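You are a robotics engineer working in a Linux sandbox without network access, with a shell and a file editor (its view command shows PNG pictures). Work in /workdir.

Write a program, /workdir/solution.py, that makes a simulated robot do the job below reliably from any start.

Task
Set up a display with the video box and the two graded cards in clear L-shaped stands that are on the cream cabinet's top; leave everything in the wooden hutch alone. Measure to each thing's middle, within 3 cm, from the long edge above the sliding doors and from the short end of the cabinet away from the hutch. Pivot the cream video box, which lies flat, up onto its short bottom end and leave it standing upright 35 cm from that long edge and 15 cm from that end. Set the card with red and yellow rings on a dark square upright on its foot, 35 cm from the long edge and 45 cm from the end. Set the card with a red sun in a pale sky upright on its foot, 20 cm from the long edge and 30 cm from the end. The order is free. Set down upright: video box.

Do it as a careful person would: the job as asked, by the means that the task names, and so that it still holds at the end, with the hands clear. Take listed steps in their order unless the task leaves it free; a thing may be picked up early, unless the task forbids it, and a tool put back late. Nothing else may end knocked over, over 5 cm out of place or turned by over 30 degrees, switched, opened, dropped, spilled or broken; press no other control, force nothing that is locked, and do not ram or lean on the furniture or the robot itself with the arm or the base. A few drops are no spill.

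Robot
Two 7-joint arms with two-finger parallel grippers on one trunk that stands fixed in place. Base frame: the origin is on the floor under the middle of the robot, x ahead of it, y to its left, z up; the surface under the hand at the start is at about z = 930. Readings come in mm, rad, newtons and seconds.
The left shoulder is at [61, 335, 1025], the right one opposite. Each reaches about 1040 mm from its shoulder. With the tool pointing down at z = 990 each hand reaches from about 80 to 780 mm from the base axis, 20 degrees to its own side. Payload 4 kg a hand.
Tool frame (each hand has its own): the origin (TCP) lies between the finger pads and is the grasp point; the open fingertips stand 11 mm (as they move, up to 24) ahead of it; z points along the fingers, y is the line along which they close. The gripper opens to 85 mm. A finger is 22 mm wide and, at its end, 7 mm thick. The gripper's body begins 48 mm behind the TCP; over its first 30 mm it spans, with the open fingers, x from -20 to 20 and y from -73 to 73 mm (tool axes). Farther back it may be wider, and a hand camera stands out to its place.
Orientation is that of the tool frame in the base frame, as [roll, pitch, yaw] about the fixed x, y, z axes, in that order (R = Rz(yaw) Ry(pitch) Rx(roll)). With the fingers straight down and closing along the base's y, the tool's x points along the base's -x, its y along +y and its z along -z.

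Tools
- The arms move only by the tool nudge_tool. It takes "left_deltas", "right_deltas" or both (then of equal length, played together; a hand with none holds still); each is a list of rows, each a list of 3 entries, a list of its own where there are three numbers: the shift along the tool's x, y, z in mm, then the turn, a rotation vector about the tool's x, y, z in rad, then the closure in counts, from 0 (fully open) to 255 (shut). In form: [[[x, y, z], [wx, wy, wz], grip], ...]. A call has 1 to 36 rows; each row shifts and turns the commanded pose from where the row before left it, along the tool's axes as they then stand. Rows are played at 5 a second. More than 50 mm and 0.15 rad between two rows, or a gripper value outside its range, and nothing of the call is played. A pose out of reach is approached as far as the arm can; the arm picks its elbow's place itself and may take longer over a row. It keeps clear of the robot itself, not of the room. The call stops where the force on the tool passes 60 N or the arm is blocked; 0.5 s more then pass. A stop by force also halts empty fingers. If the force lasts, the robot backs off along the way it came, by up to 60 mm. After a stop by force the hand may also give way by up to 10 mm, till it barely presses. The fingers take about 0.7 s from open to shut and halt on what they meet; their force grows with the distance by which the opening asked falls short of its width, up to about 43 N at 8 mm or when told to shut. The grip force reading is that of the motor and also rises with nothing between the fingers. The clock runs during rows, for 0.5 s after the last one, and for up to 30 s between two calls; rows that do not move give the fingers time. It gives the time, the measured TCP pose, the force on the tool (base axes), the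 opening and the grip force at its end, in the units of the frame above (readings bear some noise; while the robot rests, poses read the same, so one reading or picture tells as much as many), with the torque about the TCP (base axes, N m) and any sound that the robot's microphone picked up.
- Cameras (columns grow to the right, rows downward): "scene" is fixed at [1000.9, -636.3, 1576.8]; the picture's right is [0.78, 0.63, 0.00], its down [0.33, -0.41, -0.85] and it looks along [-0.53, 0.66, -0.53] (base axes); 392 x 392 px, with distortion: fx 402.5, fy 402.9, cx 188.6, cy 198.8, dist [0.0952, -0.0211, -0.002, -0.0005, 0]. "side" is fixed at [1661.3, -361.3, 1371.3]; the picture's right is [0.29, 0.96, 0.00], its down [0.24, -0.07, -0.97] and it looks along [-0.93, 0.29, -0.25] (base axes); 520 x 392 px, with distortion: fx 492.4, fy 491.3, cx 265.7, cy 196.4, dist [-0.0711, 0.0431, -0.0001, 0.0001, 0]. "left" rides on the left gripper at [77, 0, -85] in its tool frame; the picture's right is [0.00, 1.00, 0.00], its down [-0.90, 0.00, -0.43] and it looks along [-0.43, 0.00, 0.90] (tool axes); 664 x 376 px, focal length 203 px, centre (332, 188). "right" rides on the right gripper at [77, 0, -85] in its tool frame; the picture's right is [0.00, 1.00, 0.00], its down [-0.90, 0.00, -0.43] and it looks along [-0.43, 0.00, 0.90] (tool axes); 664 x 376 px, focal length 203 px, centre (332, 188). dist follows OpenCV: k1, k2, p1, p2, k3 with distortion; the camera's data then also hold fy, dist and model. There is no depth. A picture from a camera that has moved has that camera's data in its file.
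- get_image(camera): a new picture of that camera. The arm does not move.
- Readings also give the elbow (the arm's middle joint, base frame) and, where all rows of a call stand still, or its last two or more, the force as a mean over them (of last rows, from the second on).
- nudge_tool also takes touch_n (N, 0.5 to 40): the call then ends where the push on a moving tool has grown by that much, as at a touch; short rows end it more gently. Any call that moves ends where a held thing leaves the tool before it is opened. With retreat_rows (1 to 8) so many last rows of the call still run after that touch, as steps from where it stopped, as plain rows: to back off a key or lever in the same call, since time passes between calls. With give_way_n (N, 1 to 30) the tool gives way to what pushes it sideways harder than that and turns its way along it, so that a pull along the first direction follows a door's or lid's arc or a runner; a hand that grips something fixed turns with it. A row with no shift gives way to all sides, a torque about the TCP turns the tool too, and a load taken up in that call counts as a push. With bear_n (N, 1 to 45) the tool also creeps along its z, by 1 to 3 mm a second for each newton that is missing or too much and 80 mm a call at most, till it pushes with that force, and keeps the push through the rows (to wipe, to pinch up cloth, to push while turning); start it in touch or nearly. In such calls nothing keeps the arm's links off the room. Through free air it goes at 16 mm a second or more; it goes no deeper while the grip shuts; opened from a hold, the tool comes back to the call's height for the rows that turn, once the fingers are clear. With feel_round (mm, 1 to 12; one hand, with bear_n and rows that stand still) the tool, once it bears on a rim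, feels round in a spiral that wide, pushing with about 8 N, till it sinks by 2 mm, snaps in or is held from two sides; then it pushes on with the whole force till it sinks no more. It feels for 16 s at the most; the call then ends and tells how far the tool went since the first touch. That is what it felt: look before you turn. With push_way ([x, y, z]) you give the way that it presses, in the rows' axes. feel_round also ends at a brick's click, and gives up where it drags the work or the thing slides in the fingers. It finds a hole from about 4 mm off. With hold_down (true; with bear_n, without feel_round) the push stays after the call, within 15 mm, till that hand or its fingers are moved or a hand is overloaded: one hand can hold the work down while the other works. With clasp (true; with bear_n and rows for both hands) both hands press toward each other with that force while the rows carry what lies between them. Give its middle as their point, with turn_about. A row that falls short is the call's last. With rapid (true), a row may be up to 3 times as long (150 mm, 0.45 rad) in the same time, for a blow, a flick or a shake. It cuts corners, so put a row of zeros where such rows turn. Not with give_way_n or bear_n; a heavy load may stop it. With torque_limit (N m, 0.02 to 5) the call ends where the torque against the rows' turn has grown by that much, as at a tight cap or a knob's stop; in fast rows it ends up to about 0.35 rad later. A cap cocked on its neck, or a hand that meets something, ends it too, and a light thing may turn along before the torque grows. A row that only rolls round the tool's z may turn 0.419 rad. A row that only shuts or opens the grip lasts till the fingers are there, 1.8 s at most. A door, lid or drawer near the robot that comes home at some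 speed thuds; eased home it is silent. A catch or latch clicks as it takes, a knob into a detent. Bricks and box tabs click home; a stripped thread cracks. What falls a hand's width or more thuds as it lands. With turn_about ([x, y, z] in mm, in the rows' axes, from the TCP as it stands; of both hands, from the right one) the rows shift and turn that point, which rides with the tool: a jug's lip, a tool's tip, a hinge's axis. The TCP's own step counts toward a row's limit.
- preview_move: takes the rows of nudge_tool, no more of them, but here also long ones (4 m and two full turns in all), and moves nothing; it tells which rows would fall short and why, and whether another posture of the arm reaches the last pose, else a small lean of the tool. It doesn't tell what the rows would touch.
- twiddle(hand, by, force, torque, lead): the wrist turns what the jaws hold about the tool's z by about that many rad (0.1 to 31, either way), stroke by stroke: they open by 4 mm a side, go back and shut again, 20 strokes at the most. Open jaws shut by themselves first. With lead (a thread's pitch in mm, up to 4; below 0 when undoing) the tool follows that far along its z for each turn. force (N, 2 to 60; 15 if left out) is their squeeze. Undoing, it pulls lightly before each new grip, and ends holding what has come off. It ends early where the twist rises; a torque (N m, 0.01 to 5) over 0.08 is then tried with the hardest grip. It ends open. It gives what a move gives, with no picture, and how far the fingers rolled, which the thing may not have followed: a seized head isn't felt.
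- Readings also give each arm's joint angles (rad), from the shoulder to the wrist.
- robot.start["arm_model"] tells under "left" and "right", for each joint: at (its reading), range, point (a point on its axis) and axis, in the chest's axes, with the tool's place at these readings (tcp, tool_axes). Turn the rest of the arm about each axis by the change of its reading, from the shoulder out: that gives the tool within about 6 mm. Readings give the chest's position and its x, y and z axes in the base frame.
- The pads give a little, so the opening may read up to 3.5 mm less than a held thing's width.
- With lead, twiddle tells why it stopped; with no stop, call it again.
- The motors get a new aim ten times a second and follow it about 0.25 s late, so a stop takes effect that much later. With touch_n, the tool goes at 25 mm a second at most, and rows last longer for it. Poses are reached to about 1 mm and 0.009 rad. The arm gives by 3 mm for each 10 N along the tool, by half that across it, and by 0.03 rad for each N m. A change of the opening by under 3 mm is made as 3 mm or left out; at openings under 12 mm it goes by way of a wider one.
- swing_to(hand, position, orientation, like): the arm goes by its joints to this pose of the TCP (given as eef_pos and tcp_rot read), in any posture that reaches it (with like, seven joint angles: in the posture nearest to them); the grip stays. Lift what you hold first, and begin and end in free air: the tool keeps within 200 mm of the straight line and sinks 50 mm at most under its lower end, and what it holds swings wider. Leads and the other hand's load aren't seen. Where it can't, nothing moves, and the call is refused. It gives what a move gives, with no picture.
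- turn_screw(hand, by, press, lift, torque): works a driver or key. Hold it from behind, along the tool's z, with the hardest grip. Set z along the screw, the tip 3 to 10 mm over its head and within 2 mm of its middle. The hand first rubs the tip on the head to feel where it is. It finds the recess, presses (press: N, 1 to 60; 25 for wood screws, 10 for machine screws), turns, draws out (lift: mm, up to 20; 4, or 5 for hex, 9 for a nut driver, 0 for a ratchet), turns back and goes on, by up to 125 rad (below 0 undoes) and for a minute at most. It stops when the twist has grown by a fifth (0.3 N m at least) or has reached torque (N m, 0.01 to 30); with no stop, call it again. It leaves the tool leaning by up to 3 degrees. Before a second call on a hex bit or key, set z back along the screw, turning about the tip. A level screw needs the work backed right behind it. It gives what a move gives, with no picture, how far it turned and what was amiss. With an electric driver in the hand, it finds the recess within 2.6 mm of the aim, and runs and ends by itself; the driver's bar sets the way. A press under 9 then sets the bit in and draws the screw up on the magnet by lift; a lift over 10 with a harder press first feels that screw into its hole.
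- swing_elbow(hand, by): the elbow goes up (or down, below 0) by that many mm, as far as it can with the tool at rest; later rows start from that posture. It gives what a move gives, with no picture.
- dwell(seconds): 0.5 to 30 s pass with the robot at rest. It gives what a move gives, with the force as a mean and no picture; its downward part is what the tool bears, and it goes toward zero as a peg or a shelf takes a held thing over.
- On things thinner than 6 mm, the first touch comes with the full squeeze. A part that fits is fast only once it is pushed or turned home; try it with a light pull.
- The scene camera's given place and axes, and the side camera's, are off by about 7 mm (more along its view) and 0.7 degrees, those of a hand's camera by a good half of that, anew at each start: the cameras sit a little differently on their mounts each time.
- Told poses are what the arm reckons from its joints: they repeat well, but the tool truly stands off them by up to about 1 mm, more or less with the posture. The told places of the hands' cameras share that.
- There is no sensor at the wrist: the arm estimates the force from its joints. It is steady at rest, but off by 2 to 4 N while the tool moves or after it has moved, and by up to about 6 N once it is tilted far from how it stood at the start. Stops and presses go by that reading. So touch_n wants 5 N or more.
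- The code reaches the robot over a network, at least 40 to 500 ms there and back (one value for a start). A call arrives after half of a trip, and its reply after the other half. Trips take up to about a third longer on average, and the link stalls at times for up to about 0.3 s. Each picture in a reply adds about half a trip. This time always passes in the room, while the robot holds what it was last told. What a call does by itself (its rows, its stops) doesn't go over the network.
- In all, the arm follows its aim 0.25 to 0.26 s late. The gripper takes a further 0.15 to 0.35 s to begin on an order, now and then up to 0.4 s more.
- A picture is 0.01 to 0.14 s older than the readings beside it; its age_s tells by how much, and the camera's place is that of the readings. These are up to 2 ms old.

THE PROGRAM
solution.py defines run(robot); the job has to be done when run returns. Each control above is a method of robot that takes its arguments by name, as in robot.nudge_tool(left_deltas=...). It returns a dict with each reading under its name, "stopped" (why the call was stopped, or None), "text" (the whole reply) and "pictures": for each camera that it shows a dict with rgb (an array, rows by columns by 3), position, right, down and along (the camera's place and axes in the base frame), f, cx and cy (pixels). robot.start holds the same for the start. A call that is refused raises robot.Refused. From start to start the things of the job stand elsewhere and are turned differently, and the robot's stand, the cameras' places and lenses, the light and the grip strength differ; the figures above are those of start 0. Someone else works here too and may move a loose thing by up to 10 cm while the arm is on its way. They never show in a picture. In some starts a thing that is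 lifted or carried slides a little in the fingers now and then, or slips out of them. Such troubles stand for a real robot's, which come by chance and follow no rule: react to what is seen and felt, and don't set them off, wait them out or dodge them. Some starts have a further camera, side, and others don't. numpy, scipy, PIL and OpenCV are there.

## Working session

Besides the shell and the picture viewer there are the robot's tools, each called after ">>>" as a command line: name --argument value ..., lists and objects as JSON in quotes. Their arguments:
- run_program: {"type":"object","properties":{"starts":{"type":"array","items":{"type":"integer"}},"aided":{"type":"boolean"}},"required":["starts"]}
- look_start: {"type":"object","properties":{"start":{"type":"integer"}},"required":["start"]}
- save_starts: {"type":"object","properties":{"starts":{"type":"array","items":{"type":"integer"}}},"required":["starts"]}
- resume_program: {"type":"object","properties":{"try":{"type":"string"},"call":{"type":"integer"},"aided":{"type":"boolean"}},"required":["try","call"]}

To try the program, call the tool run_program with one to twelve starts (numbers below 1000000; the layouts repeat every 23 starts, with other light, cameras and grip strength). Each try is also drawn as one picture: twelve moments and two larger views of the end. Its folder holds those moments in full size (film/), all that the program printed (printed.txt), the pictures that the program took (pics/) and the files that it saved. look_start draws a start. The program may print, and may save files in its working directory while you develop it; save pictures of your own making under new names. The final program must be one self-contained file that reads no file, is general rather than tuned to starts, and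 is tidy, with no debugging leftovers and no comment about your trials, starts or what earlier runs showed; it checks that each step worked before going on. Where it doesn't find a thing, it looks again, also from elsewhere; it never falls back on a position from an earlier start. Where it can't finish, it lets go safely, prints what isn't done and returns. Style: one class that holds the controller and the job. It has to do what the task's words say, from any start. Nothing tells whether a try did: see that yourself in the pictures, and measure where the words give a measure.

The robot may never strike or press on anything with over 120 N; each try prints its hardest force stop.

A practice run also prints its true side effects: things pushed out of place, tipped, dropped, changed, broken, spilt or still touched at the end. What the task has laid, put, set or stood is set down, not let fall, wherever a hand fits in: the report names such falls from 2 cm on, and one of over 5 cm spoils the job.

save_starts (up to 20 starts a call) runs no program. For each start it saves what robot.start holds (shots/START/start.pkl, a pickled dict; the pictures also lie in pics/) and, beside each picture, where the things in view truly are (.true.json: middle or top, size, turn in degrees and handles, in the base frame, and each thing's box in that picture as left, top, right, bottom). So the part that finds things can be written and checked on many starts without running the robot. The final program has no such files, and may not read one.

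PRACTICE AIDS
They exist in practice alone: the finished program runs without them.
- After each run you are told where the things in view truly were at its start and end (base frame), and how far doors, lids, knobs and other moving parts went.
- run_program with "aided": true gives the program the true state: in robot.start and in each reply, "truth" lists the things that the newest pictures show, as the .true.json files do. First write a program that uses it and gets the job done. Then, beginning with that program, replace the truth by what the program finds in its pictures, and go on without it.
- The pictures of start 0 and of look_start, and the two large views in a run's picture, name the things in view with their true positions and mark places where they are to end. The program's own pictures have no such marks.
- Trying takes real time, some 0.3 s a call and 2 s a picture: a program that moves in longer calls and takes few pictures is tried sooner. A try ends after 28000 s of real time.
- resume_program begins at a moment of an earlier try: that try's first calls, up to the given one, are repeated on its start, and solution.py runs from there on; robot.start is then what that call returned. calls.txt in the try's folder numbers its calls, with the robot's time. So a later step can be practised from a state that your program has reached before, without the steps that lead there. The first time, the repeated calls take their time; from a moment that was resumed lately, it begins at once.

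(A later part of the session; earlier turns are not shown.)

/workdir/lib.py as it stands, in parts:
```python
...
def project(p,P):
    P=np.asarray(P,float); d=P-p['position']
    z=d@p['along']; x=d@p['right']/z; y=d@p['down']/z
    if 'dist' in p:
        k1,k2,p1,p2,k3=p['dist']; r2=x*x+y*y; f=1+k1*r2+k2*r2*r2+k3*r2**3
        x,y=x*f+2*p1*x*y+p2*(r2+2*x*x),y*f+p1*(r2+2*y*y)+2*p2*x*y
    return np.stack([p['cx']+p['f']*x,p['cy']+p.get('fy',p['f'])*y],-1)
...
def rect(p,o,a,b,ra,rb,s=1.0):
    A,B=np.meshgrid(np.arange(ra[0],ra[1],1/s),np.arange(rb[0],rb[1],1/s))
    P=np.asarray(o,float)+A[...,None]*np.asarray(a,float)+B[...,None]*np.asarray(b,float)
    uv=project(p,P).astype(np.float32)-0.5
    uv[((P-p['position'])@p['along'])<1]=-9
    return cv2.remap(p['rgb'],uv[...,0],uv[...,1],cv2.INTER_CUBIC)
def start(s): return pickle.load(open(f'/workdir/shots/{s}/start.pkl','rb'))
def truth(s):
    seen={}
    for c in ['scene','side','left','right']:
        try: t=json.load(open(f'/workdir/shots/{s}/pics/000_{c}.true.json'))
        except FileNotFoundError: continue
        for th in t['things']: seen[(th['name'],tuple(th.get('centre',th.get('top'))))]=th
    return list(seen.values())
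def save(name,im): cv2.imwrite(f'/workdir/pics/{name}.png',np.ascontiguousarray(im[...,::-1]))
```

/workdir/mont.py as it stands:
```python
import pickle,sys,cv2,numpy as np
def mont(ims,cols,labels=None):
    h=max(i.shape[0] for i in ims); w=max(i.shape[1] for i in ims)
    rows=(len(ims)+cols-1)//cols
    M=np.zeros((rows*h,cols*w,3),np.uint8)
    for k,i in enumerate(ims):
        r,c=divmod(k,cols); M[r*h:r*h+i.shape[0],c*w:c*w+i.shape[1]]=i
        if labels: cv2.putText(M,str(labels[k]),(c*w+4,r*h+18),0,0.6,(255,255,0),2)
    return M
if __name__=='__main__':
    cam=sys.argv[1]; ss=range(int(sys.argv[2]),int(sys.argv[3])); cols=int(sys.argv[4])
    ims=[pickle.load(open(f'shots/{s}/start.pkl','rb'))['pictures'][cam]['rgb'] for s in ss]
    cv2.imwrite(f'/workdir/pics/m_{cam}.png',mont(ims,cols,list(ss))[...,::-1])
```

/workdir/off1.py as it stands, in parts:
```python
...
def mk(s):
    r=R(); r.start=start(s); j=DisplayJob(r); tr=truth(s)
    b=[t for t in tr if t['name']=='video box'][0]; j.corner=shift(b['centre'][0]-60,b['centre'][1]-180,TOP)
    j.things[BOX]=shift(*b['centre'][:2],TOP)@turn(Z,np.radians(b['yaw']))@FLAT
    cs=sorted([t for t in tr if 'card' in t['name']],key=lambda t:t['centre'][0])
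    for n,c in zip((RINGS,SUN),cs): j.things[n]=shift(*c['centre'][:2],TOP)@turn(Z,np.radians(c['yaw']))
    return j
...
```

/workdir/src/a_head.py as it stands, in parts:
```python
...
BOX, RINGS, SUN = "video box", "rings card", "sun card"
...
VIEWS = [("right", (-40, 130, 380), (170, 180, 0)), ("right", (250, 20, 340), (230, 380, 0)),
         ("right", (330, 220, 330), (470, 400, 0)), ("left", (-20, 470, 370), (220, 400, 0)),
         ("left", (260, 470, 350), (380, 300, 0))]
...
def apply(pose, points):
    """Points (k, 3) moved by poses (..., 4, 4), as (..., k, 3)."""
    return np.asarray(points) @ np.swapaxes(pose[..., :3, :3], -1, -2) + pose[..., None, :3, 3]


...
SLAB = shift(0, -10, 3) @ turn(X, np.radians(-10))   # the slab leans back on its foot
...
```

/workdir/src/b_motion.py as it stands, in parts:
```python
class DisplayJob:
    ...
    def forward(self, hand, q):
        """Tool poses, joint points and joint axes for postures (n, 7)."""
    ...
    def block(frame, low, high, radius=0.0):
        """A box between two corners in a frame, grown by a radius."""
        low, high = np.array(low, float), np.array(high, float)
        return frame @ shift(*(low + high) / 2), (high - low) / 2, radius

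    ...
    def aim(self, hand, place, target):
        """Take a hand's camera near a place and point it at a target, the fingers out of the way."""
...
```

View /workdir/pics/a.png

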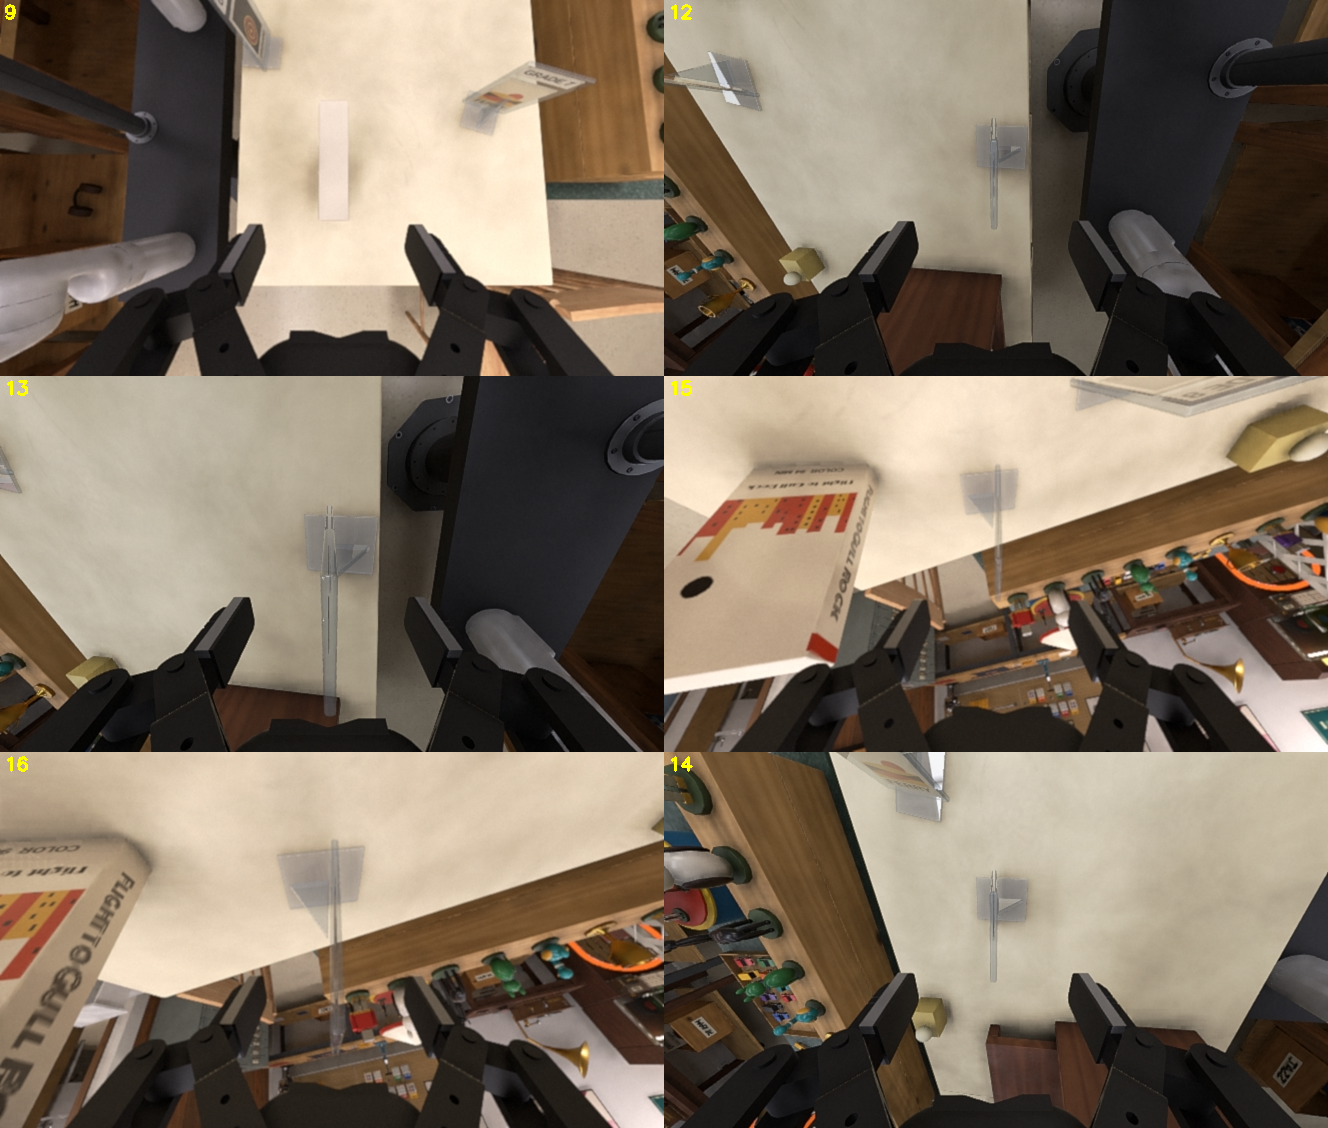

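View /workdir/pics/b.png

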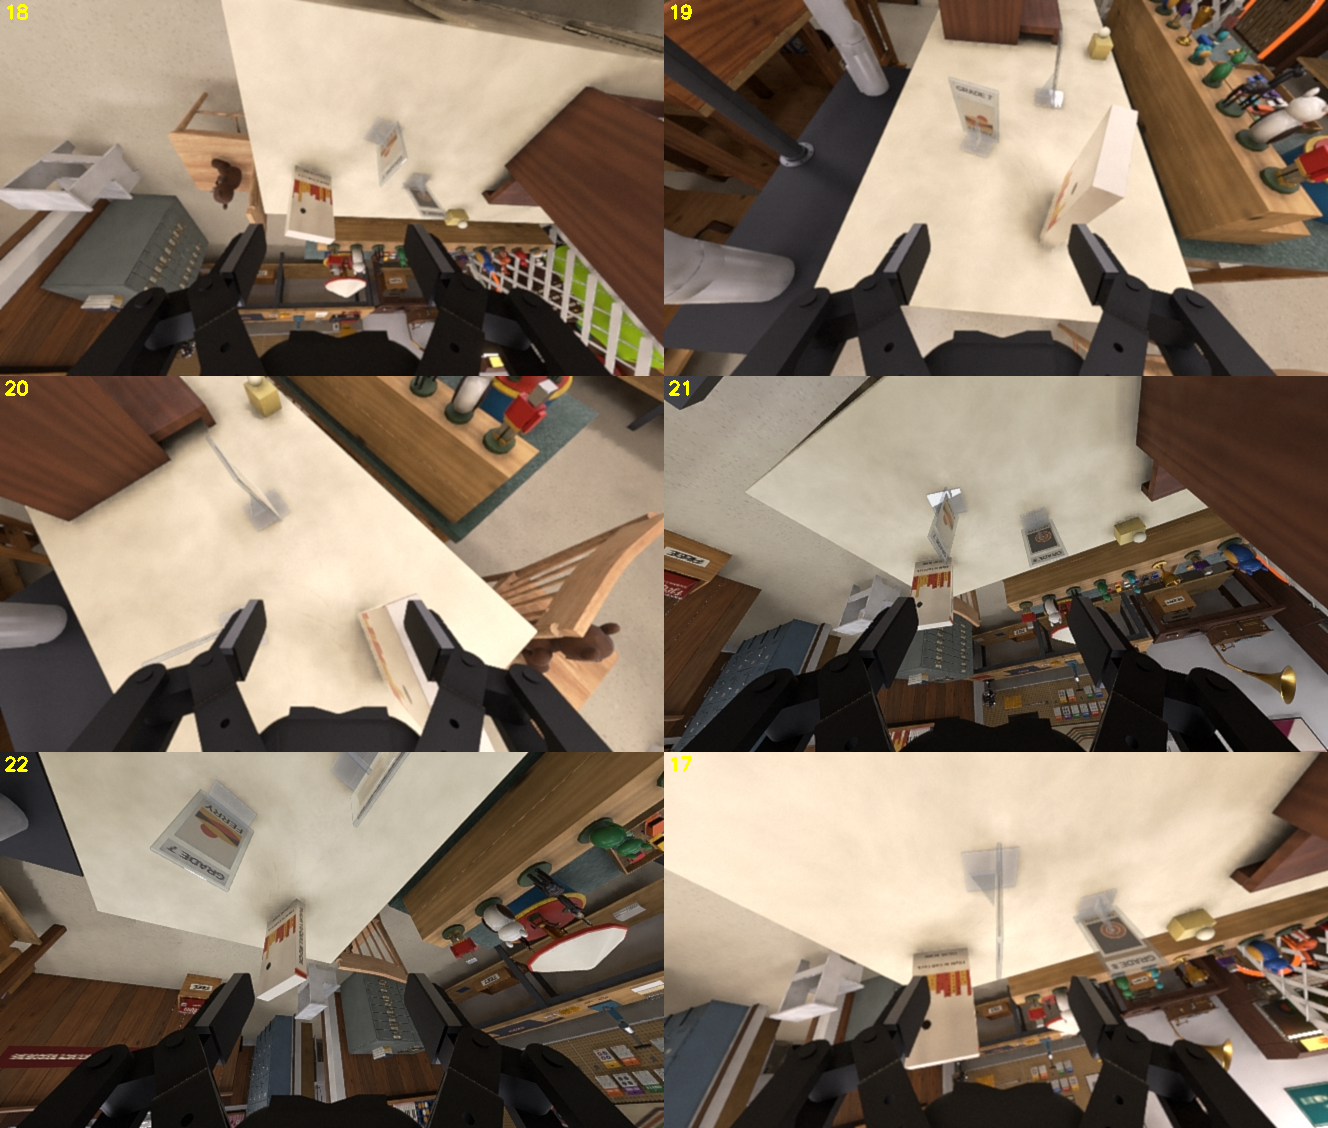

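```bash
cd /workdir && cat > cov.py <<'EOF'
import sys
from off1 import *
from lib import *
def camof(T):
    return dict(position=apply(T,[[77,0,-85]])[0],right=T[:3,:3]@[0,1,0],down=T[:3,:3]@[-.903,0,-.43],along=T[:3,:3]@[-.43,0,.903],f=203,cx=332,cy=188)
def vis(c,P):
    uv=project(c,P); z=(P-c['position'])@c['along']
    return (z>10)&(uv[...,0]>3)&(uv[...,0]<660)&(uv[...,1]>3)&((uv[...,1]<215)|((uv[...,1]<280)&(abs(uv[...,0]-332)<60))|((uv[...,1]<290)&(abs(uv[...,0]-332)>200)))
for s in [0,1,2,3,6]:
    j=mk(s); j.things={}; j.clutter=[j.block(j.corner,(-40,0,0),(550,670,200))]; got=[]
    def bring(hand,q):
        got.append(camof(j.forward(hand,q[None])[0][0])); j.state[hand+'_joint angles']=q; return True
    j.bring=bring
    for hand,place,target in VIEWS:
        ok=j.aim(hand,*apply(j.corner,[place,target]))
        print(ok,(got[-1]['position']-j.corner[:3,3]).round(),project(got[-1],apply(j.corner,[target])[0]).round(),end=' | ')
    print()
    a,b=np.meshgrid(np.arange(30,540,50),np.arange(30,660,50),indexing='ij')
    n=0
    for c in got:
        P=np.stack([a,b,0*a],-1)+j.corner[:3,3]
        n=n+(vis(c,P)&vis(c,P+[0,0,130]))
    print(j.corner[:2,3]); print(n)
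EOF
python cov.py; python - <<'EOF'
import sys; sys.path.insert(0,'/workdir')
from lib import *
for s in range(23):
    tr=truth(s); b=[t for t in tr if t['name']=='video box'][0]; c=np.array(b['centre'][:2])-[60,180]
    print(s,c,[( (np.array(t['centre'][:2])-c).tolist(),t['yaw']) for t in tr if 'card' in t['name']],[((np.array(t['centre'][:2])-c).tolist(),t['yaw']) for t in tr if 'trinket' in t['name']], start(s)['left_eef_pos'], start(s)['right_eef_pos'], list(start(s)['pictures']))
EOF
```

```text
True [-48. 126. 380.] [332. 115.] | True [244.  27. 338.] [332. 115.] | True [328. 234. 360.] [332. 115.] | True [-28. 476. 377.] [332. 115.] | True [252. 480. 353.] [332. 115.] | 
[ 300. -350.]
[[2 3 4 4 4 2 2 2 2 2 1 1 1]
 [3 3 4 4 4 4 3 3 4 3 2 2 2]
 [3 3 4 4 4 4 4 3 4 4 4 3 2]
 [2 3 4 4 4 4 4 4 4 4 3 2 2]
 [2 4 4 4 4 4 4 5 4 3 3 2 2]
 [2 4 4 4 5 4 5 4 3 3 3 3 1]
 [2 2 4 5 5 5 5 5 4 3 3 3 1]
 [3 3 3 5 5 5 5 5 5 4 3 2 1]
 [3 2 3 4 5 5 5 5 5 5 3 1 1]
 [1 1 1 4 5 5 5 5 5 5 3 1 1]
 [1 1 2 3 5 5 5 5 5 4 4 1 1]]
True [-57. 135. 386.] [332. 115.] | True [264.  16. 339.] [332. 115.] | True [330. 230. 338.] [332. 115.] | True [-27. 467. 384.] [332. 115.] | True [257. 450. 342.] [332. 115.] | 
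[ 350. -300.]
[[3 2 3 3 3 3 2 2 2 2 2 1 1]
 [3 3 4 3 3 3 3 3 3 3 3 2 2]
 [3 3 4 4 4 3 3 3 4 4 4 2 2]
 [3 4 4 4 4 4 3 5 5 4 4 3 3]
 [4 4 4 4 4 4 4 5 5 5 4 4 3]
 [3 4 4 4 5 4 5 5 5 5 3 3 1]
 [3 3 4 5 5 5 5 4 4 4 4 3 1]
 [2 3 3 5 5 5 5 5 4 4 4 3 2]
 [0 0 1 2 5 5 5 5 4 4 3 2 1]
 [0 0 1 3 4 4 4 5 5 4 3 2 1]
 [0 0 1 4 4 4 4 4 4 2 3 2 1]]
True [-47. 129. 388.] [332. 115.] | True [244.  27. 338.] [332. 115.] | True [345. 199. 338.] [332. 115.] | True [-19. 471. 375.] [332. 115.] | True [266. 476. 341.] [332. 115.] | 
[ 300. -350.]
[[3 3 4 4 3 3 3 1 1 1 0 0 0]
 [3 3 4 4 4 4 3 3 3 3 2 2 0]
 [3 3 4 4 4 4 4 4 4 4 4 3 3]
 [2 3 4 4 4 4 4 4 4 4 4 3 3]
 [2 4 4 4 4 4 5 5 4 4 4 3 2]
 [2 3 4 4 4 4 5 5 4 4 4 4 2]
 [2 2 4 5 5 5 5 5 5 4 4 3 2]
 [2 2 2 5 5 5 5 5 5 4 4 3 2]
 [2 2 2 3 5 4 5 5 5 5 3 3 3]
 [2 2 2 5 5 4 4 4 5 5 3 2 2]
 [2 2 2 4 5 4 4 4 4 3 3 2 2]]
True [-57. 135. 386.] [332. 115.] | True [264.  16. 339.] [332. 115.] | True [331. 219. 331.] [332. 115.] | True [ -6. 454. 381.] [332. 115.] | True [247. 453. 352.] [332. 115.] | 
[ 300. -300.]
[[1 2 3 3 2 2 2 2 2 2 2 1 1]
 [3 2 3 3 3 3 3 3 3 3 3 2 2]
 [3 3 4 3 3 3 3 3 3 4 4 3 2]
 [3 4 4 4 4 4 3 4 5 4 4 3 3]
 [4 4 4 4 4 4 4 5 5 4 4 4 3]
 [3 4 4 4 5 4 5 5 5 5 4 3 2]
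 [3 3 4 5 5 5 5 4 4 4 4 4 2]
 [3 3 3 4 5 5 5 5 4 4 4 4 2]
 [1 1 2 3 4 5 5 5 4 4 4 2 1]
 [0 0 1 3 4 4 4 4 4 4 3 2 1]
 [0 0 2 3 4 4 4 4 4 2 2 1 1]]
True [-57. 135. 386.] [332. 115.] | True [244.  27. 338.] [332. 115.] | True [336. 226. 347.] [332. 115.] | True [-26. 473. 377.] [332. 115.] | True [255. 457. 352.] [332. 115.] | 
[ 400. -250.]
[[2 2 3 3 3 3 3 3 3 3 2 1 1]
 [3 3 3 3 3 3 3 3 3 3 2 2 2]
 [3 3 4 4 3 3 3 4 4 4 3 2 2]
 [3 3 4 4 4 4 4 5 5 4 4 2 2]
 [2 3 4 4 4 4 5 5 5 4 4 2 2]
 [2 3 3 3 4 5 5 5 5 5 3 2 1]
 [2 2 3 4 4 4 4 4 4 4 3 3 1]
 [2 2 2 4 4 4 4 4 3 4 3 3 2]
 [0 1 2 3 4 4 4 4 3 3 2 2 2]
 [0 0 1 3 3 3 3 4 4 3 2 2 1]
 [0 0 1 2 3 3 3 3 3 1 1 1 1]]
0 [ 300. -350.] [([39.0, 423.0], 85.0), ([439.0, 306.0], 163.0)] [([500.0, 663.0], 0.0)] [440.6, 130.1, 1131.2] [335.6, -170.1, 1216.3] ['scene', 'right', 'left', 'side']
1 [ 350. -300.] [([55.0, 467.0], 5.0), ([362.0, 326.0], -124.0)] [] [351.1, 135.5, 1179.7] [356.8, -118.7, 1207.8] ['scene', 'right', 'left', 'side']
2 [ 300. -350.] [([43.0, 491.0], -90.0), ([471.0, 311.0], 144.0)] [] [360.9, 103.9, 1164.2] [322.7, -193.7, 1195.6] ['scene', 'right', 'left', 'side']
3 [ 300. -300.] [([82.0, 429.0], 157.0), ([469.0, 525.0], -47.0)] [] [403.2, 220.8, 1164.9] [445.9, -112.6, 1130.8] ['scene', 'right', 'left', 'side']
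4 [ 300. -350.] [([135.0, 462.0], 114.0), ([512.0, 418.0], 170.0)] [] [345.1, 149.9, 1212.3] [399.7, -227.1, 1169.3] ['scene', 'right', 'left', 'side']
5 [ 350. -350.] [([136.0, 445.0], -90.0), ([478.0, 323.0], 13.0)] [] [362.0, 104.6, 1152.3] [427.1, -169.9, 1131.3] ['scene', 'right', 'left', 'side']
6 [ 400. -250.] [([219.0, 462.0], -87.0), ([456.0, 515.0], -72.0)] [] [384.8, 251.5, 1130.8] [362.0, -102.6, 1165.5] ['scene', 'right', 'left', 'side']
7 [ 300. -350.] [([308.0, 354.0], -97.0), ([445.0, 344.0], 106.0)] [([500.0, 486.0], 0.0)] [447.9, 104.1, 1131.1] [387.2, -248.6, 1131.0] ['scene', 'right', 'left', 'side']
8 [ 350. -300.] [([251.0, 441.0], -162.0), ([495.0, 289.0], 31.0)] [] [407.9, 212.1, 1131.2] [351.5, -133.6, 1200.9] ['scene', 'right', 'left', 'side']
9 [ 400. -300.] [([305.0, 369.0], 133.0), ([425.0, 286.0], 135.0)] [] [426.7, 171.3, 1131.1] [422.8, -180.8, 1130.8] ['scene', 'right', 'left', 'side']
10 [ 350. -300.] [([277.0, 510.0], 153.0), ([416.0, 332.0], -84.0)] [([430.0, 580.0], 0.0)] [422.6, 181.5, 1131.1] [362.0, -100.8, 1194.4] ['scene', 'right', 'left', 'side']
11 [ 300. -350.] [([60.0, 526.0], 79.0), ([316.0, 344.0], 78.0)] [] [349.2, 139.9, 1172.6] [421.4, -183.9, 1131.1] ['scene', 'right', 'left', 'side']
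12 [ 300. -300.] [([220.0, 490.0], 7.0), ([413.0, 305.0], -20.0)] [] [401.7, 223.9, 1171.2] [440.4, -131.5, 1131.6] ['scene', 'right', 'left', 'side']
13 [ 350. -300.] [([96.0, 342.0], 179.0), ([471.0, 300.0], 174.0)] [([397.0, 580.0], 0.0)] [432.6, 154.8, 1131.2] [341.8, -157.2, 1213.5] ['scene', 'right', 'left', 'side']
14 [ 350. -350.] [([107.0, 437.0], 179.0), ([445.0, 348.0], 72.0)] [] [421.7, 184.2, 1131.3] [425.7, -174.4, 1131.0] ['scene', 'right', 'left', 'side']
15 [ 400. -250.] [([203.0, 435.0], 39.0), ([518.0, 520.0], 1.0)] [] [341.2, 159.3, 1178.9] [364.3, -92.4, 1203.8] ['scene', 'right', 'left', 'side']
16 [ 350. -350.] [([205.0, 363.0], 108.0), ([471.0, 269.0], 102.0)] [] [357.2, 117.2, 1153.8] [394.9, -235.1, 1161.1] ['scene', 'right', 'left', 'side']
17 [ 300. -300.] [([117.0, 478.0], 26.0), ([486.0, 382.0], -168.0)] [] [432.4, 156.8, 1130.7] [353.6, -128.3, 1172.9] ['scene', 'right', 'left', 'side']
18 [ 350. -350.] [([172.0, 522.0], 12.0), ([484.0, 327.0], 129.0)] [] [435.4, 148.4, 1131.0] [324.7, -190.3, 1198.9] ['scene', 'right', 'left', 'side']
19 [ 300. -300.] [([235.0, 410.0], -10.0), ([298.0, 275.0], -72.0)] [] [345.8, 147.2, 1178.8] [346.3, -148.2, 1208.2] ['scene', 'right', 'left', 'side']
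20 [ 300. -300.] [([244.0, 420.0], 145.0), ([404.0, 311.0], -159.0)] [] [358.3, 114.1, 1187.3] [334.3, -173.1, 1208.3] ['scene', 'right', 'left', 'side']
21 [ 300. -300.] [([221.0, 391.0], 33.0), ([421.0, 309.0], -63.0)] [] [349.7, 139.4, 1215.9] [340.3, -160.6, 1205.1] ['scene', 'right', 'left', 'side']
22 [ 300. -350.] [([115.0, 425.0], -44.0), ([321.0, 311.0], 49.0)] [] [360.9, 106.9, 1175.4] [327.8, -184.7, 1182.1] ['scene', 'right', 'left', 'side']
```

```bash
cd /workdir && ls runs/008_start0/pics | head -20; df -h . | tail -1; du -sh runs/008_start0; cat runs/008_start0/pics/$(ls runs/008_start0/pics | grep json | sed -n 9p); python -c "
import pickle
L=pickle.load(open('runs/008_start0/log.pkl','rb'))
print([t for t in L[9]['truth'] if 'book' not in t['name']])
print({k:(v if k!='rgb' else v.shape) for k,v in L[9]['pic'].items()})
"
```

```text
000_left.json
000_left.png
000_right.json
000_right.png
000_scene.json
000_scene.png
000_side.json
000_side.png
005_right.json
005_right.png
011_right.json
011_right.png
015_right.json
015_right.png
021_left.json
021_left.png
029_left.json
029_left.png
036_left.json
036_left.png
/dev/vda        252G  1.7G   80G   2% /
29M	runs/008_start0
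{"position": [549.5, 118.0, 1281.6], "right": [-0.3634, -0.8873, 0.2842], "down": [-0.9316, 0.3427, -0.1214], "along": [0.0103, -0.3088, -0.951], "f": 203.1, "cx": 332.0, "cy": 188.0, "age_s": 0.018}[{'name': 'video box', 'centre': [469.0, -170.0, 1025.0], 'size': [105.0, 26.0, 190.0], 'yaw': -90.0, 'tilt': 0, 'foot_top_z': [930.0, 1120.0]}, {'name': 'cream cabinet top', 'top': [575.0, -70.0, 930.0], 'size': [500.0, 500.0], 'yaw': -90.0}, {'name': 'graded trading card', 'centre': [339.0, 73.0, 999.0], 'size': [80.0, 70.0, 137.0], 'yaw': 85.0, 'tilt': 0, 'foot_top_z': [930.0, 1067.0]}, {'name': 'graded trading card', 'centre': [739.0, -44.0, 999.0], 'size': [80.0, 70.0, 137.0], 'yaw': 163.0, 'tilt': 0, 'foot_top_z': [930.0, 1067.0]}, {'name': 'compact disc case', 'centre': [460.0, 500.0, 1280.0], 'size': [142.0, 10.0, 125.0], 'yaw': -91.0, 'tilt': 90, 'foot_top_z': [1275.0, 1285.0]}, {'name': 'compact disc case', 'centre': [460.0, 500.0, 1291.0], 'size': [142.0, 10.0, 125.0], 'yaw': -87.0, 'tilt': 90, 'foot_top_z': [1285.0, 1296.0]}, {'name': 'compact disc case', 'centre': [460.0, 500.0, 1301.0], 'size': [142.0, 10.0, 125.0], 'yaw': -92.0, 'tilt': 90, 'foot_top_z': [1296.0, 1306.0]}, {'name': 'compact disc case', 'centre': [460.0, 500.0, 1311.0], 'size': [142.0, 10.0, 125.0], 'yaw': -93.0, 'tilt': 90, 'foot_top_z': [1306.0, 1317.0]}]
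{'position': array([ 470.5, -207.5, 1287.6]), 'right': array([ 1.0e+00, -1.5e-03, -2.0e-04]), 'down': array([-0.0015, -0.997 , -0.0767]), 'along': array([-2.00e-04,  7.67e-02, -9.97e-01]), 'f': 203.1, 'cx': 332.0, 'cy': 188.0, 'age_s': 0.025, 'rgb': (376, 664, 3)}
```

```bash
cd /workdir && cat > faces.py <<'EOF'
import pickle
from lib import *
exec(open('src/a_head.py').read())
L=pickle.load(open('runs/008_start0/log.pkl','rb'))
ims=[]
def face(e,T,y,w,h,flip=1):
    o=apply(T,[[0,y,0]])[0]
    return rect(e['pic'],o,T[:3,0]*flip,-T[:3,2],(-w/2-15,w/2+15),(-h-15,15),2.5)
ims.append(face(L[0],L[0]['things'][BOX] if BOX in L[0]['things'] else L[1]['things'][BOX],13,105,190,-1))
ims.append(face(L[1],L[1]['things'][BOX],13,105,190,-1))
ims.append(face(L[17],L[18]['things'][BOX],-13,105,190))
ims.append(face(L[17],L[18]['things'][BOX],13,105,190,-1))
ims.append(face(L[22],L[22]['things'][SUN]@SLAB,0,80,135))
ims.append(face(L[17],L[22]['things'][RINGS]@SLAB,0,80,135))
ims.append(face(L[3],L[3]['things'][RINGS]@SLAB,0,80,135))
ims.append(face(L[1],L[3]['things'][SUN]@SLAB,0,80,135))
save('a',mont(ims,4))
EOF
python faces.py
```

```text
(no output)
```

View /workdir/pics/a.png

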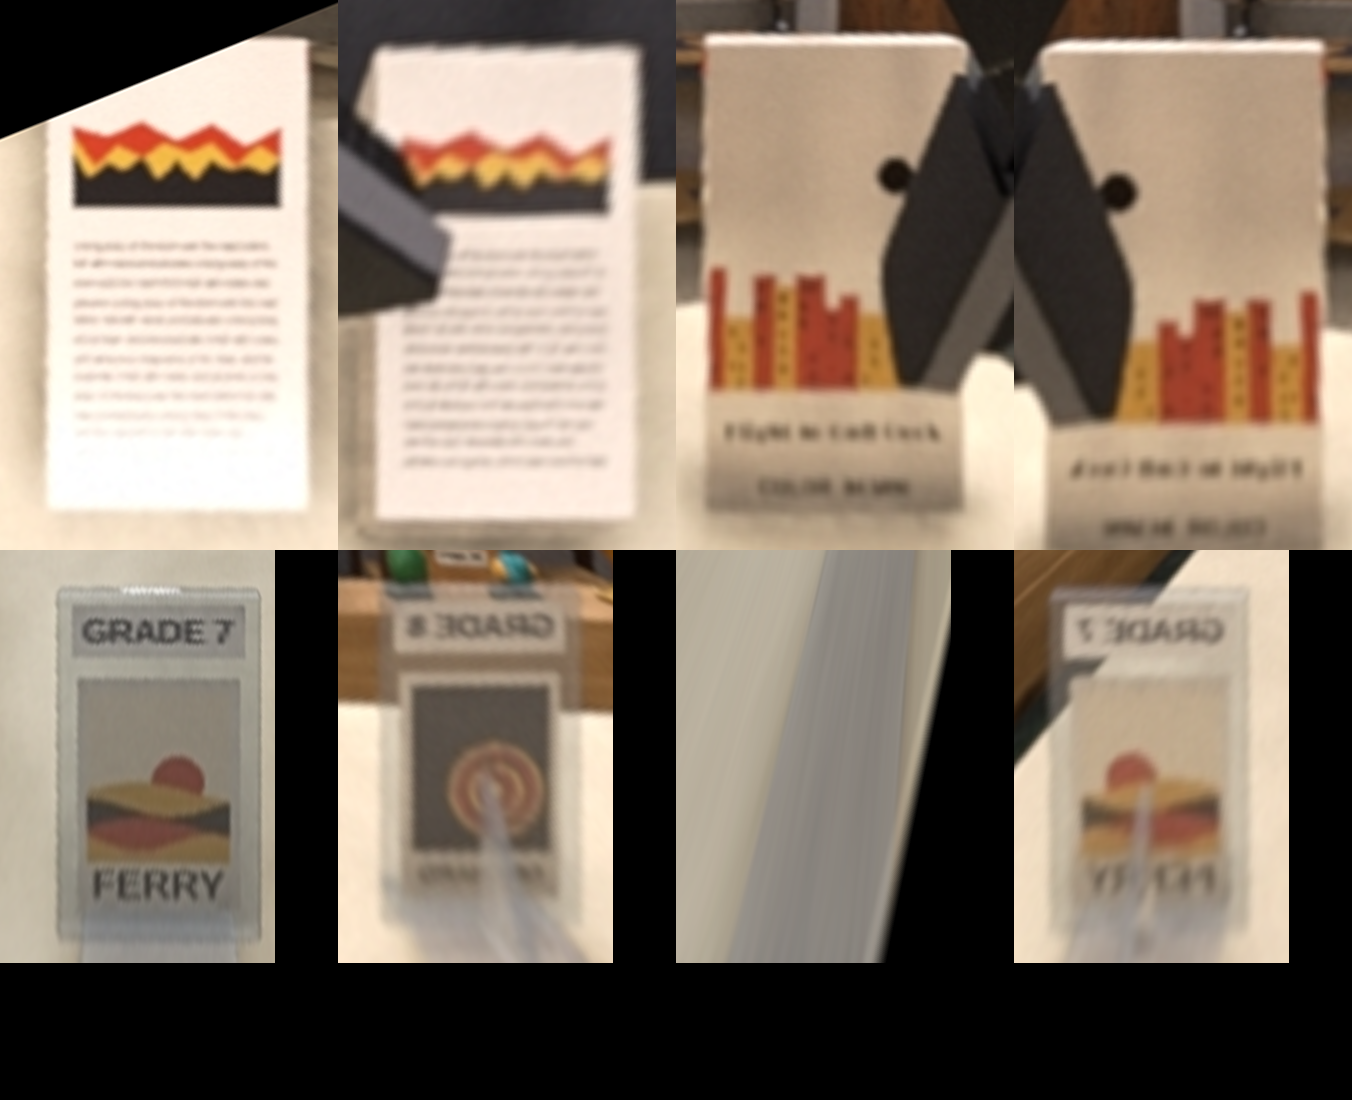

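```bash
cd /workdir && python - <<'EOF'
from lib import *
import collections
c=collections.Counter()
for s in range(40):
    st=start(s)
    for n,p in st['pictures'].items():
        c[(n,p.get('model'),p['rgb'].shape,'dist' in p)]+=1
    p=st['pictures']['scene']; print(s,p['position'].round(),round(p['f']),p.get('dist'),[round(st['pictures'][h]['f']) for h in ('left','right')], st['pictures'].get('side',{}).get('position'))
print(c)
for r in ['003_start0','004_start19','007_start6']:
    import os; print(r,os.listdir('runs/'+r))
    L=pickle.load(open('runs/'+r+'/log.pkl','rb')); print(len(L),type(L[0]),L[0].keys() if isinstance(L[0],dict) else None)
EOF
```

```text
0 [1001. -636. 1577.] 402 [ 0.0952 -0.0211 -0.002  -0.0005  0.    ] [203, 203] [1661.3 -361.3 1371.3]
1 [ 985.  614. 1558.] 415 [ 0.0952 -0.0211 -0.002  -0.0005  0.    ] [203, 203] [ 621.7 -914.1 1246.4]
2 [ 944. -684. 1575.] 394 [ 0.0952 -0.0211 -0.002  -0.0005  0.    ] [203, 203] [1301.8  266.8 1230.6]
3 [1096. -267. 1682.] 381 [ 0.0952 -0.0211 -0.002  -0.0005  0.    ] [203, 203] [ 813.9 -810.2 1251.9]
4 [1114.    9. 1736.] 389 [ 0.0952 -0.0211 -0.002  -0.0005  0.    ] [203, 203] [1536.8 -683.3 1369.6]
5 [1063.   24. 1823.] 368 [ 0.0952 -0.0211 -0.002  -0.0005  0.    ] [203, 203] [1370.6 -350.8 1248.8]
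6 [ 526. -493. 1820.] 391 [ 0.0952 -0.0211 -0.002  -0.0005  0.    ] [203, 203] [1308.9 -860.5 1538.6]
7 [1301. -327. 2010.] 534 [ 0.0952 -0.0211 -0.002  -0.0005  0.    ] [203, 203] [1272.6 -916.3 1573.3]
8 [1242.  244. 2094.] 494 [ 0.0952 -0.0211 -0.002  -0.0005  0.    ] [203, 203] [ 819.9 -847.4 1309.7]
9 [1287.  198. 1614.] 388 [ 0.0952 -0.0211 -0.002  -0.0005  0.    ] [203, 203] [1293.  -478.2 1404.4]
10 [ 851.  428. 1818.] 379 [ 0.0952 -0.0211 -0.002  -0.0005  0.    ] [203, 203] [ 839.3 -802.  1376.6]
11 [1112.  329. 1601.] 379 [ 0.0952 -0.0211 -0.002  -0.0005  0.    ] [203, 203] [ 980.3 -713.8 1423.2]
12 [ 694. -550. 1805.] 381 [ 0.0952 -0.0211 -0.002  -0.0005  0.    ] [203, 203] [1549.8 -451.4 1580.7]
13 [ 944. -634. 1620.] 440 [ 0.0952 -0.0211 -0.002  -0.0005  0.    ] [203, 203] [1351.9  224.4 1370.2]
14 [1123.  389. 1601.] 382 [ 0.0952 -0.0211 -0.002  -0.0005  0.    ] [203, 203] [ 701.9 -901.9 1411.9]
15 [ 981.  410. 1820.] 335 [ 0.0952 -0.0211 -0.002  -0.0005  0.    ] [203, 203] [1258.3  617.1 1263.9]
16 [ 906. -458. 1826.] 450 [ 0.0952 -0.0211 -0.002  -0.0005  0.    ] [203, 203] [ 1270.4 -1018.2  1449.3]
17 [1042.  486. 1592.] 382 [ 0.0952 -0.0211 -0.002  -0.0005  0.    ] [203, 203] [ 626.3 -892.4 1295.7]
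18 [1238. -304. 1580.] 427 [ 0.0952 -0.0211 -0.002  -0.0005  0.    ] [203, 203] [ 373.9 -883.4 1404. ]
19 [ 819. -542. 1758.] 386 [ 0.0952 -0.0211 -0.002  -0.0005  0.    ] [203, 203] [1125.   515.7 1431.3]
20 [ 779. -556. 1767.] 383 [ 0.0952 -0.0211 -0.002  -0.0005  0.    ] [203, 203] [1276.4 -416.3 1231.7]
21 [ 873. -498. 1760.] 389 [ 0.0952 -0.0211 -0.002  -0.0005  0.    ] [203, 203] [1281.5 -390.7 1269.7]
22 [ 954. -548. 1703.] 404 [ 0.0952 -0.0211 -0.002  -0.0005  0.    ] [203, 203] [  62.  -872.5 1238.1]
23 [1263.  -10. 1536.] 436 [ 0.0952 -0.0211 -0.002  -0.0005  0.    ] [203, 203] [ 789.2 -881.5 1373.7]
24 [ 937. -430. 1798.] 392 [ 0.0952 -0.0211 -0.002  -0.0005  0.    ] [203, 203] [1393.9 -817.1 1530.6]
25 [1035.  144. 1781.] 358 [ 0.0952 -0.0211 -0.002  -0.0005  0.    ] [203, 203] [1246.4 -383.4 1449.1]
26 [1211. -232. 1544.] 381 [ 0.0952 -0.0211 -0.002  -0.0005  0.    ] [203, 203] [1042.1  642.2 1362.6]
27 [1024. -404. 1735.] 414 [ 0.0952 -0.0211 -0.002  -0.0005  0.    ] [203, 203] [1187.6 -989.9 1564.9]
28 [ 958. -597. 1697.] 395 [ 0.0952 -0.0211 -0.002  -0.0005  0.    ] [203, 203] [1668.1 -537.4 1314.8]
29 [ 769. -472. 1808.] 351 [ 0.0952 -0.0211 -0.002  -0.0005  0.    ] [203, 203] [ 269.9 -775.  1313.4]
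30 [ 998. -111. 1839.] 426 [ 0.0952 -0.0211 -0.002  -0.0005  0.    ] [203, 203] [1125.6 -665.4 1302.8]
31 [1019.  546. 1603.] 399 [ 0.0952 -0.0211 -0.002  -0.0005  0.    ] [203, 203] [1424.8 -814.  1465.6]
32 [1126. -650. 2039.] 534 [ 0.0952 -0.0211 -0.002  -0.0005  0.    ] [203, 203] [1346.7 -401.7 1375.7]
33 [ 670. -726. 1623.] 382 [ 0.0952 -0.0211 -0.002  -0.0005  0.    ] [203, 203] [1672.5 -432.7 1328.9]
34 [1063. -389. 1683.] 415 [ 0.0952 -0.0211 -0.002  -0.0005  0.    ] [203, 203] [ 511.  -911.  1355.1]
35 [1074. -464. 1615.] 405 [ 0.0952 -0.0211 -0.002  -0.0005  0.    ] [203, 203] [ 949.8  683.8 1418. ]
36 [1537.   34. 1831.] 534 [ 0.0952 -0.0211 -0.002  -0.0005  0.    ] [203, 203] [1197.8 -609.4 1235.3]
37 [ 801.  388. 1834.] 500 [ 0.0952 -0.0211 -0.002  -0.0005  0.    ] [203, 203] [1000.2 -788.8 1381.1]
38 [ 962.  659. 1637.] 409 [ 0.0952 -0.0211 -0.002  -0.0005  0.    ] [203, 203] [ 688.2 -781.7 1444.5]
39 [1143.  -32. 1760.] 400 [ 0.0952 -0.0211 -0.002  -0.0005  0.    ] [203, 203] [ 477.5 -966.8 1247.1]
Counter({('scene', 'radial', (392, 392, 3), True): 40, ('right', None, (376, 664, 3), False): 40, ('left', None, (376, 664, 3), False): 40, ('side', 'radial', (392, 520, 3), True): 40})
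003_start0 ['film', 'calls.txt', 'solution.py', 'printed.txt', 'pics', 'log.pkl', 'film.png']
11 <class 'tuple'> None
004_start19 ['film', 'calls.txt', 'solution.py', 'printed.txt', 'pics', 'log.pkl', 'film.png']
8 <class 'tuple'> None
007_start6 ['film', 'calls.txt', 'solution.py', 'printed.txt', 'pics', 'log.pkl', 'film.png']
6 <class 'tuple'> None
```

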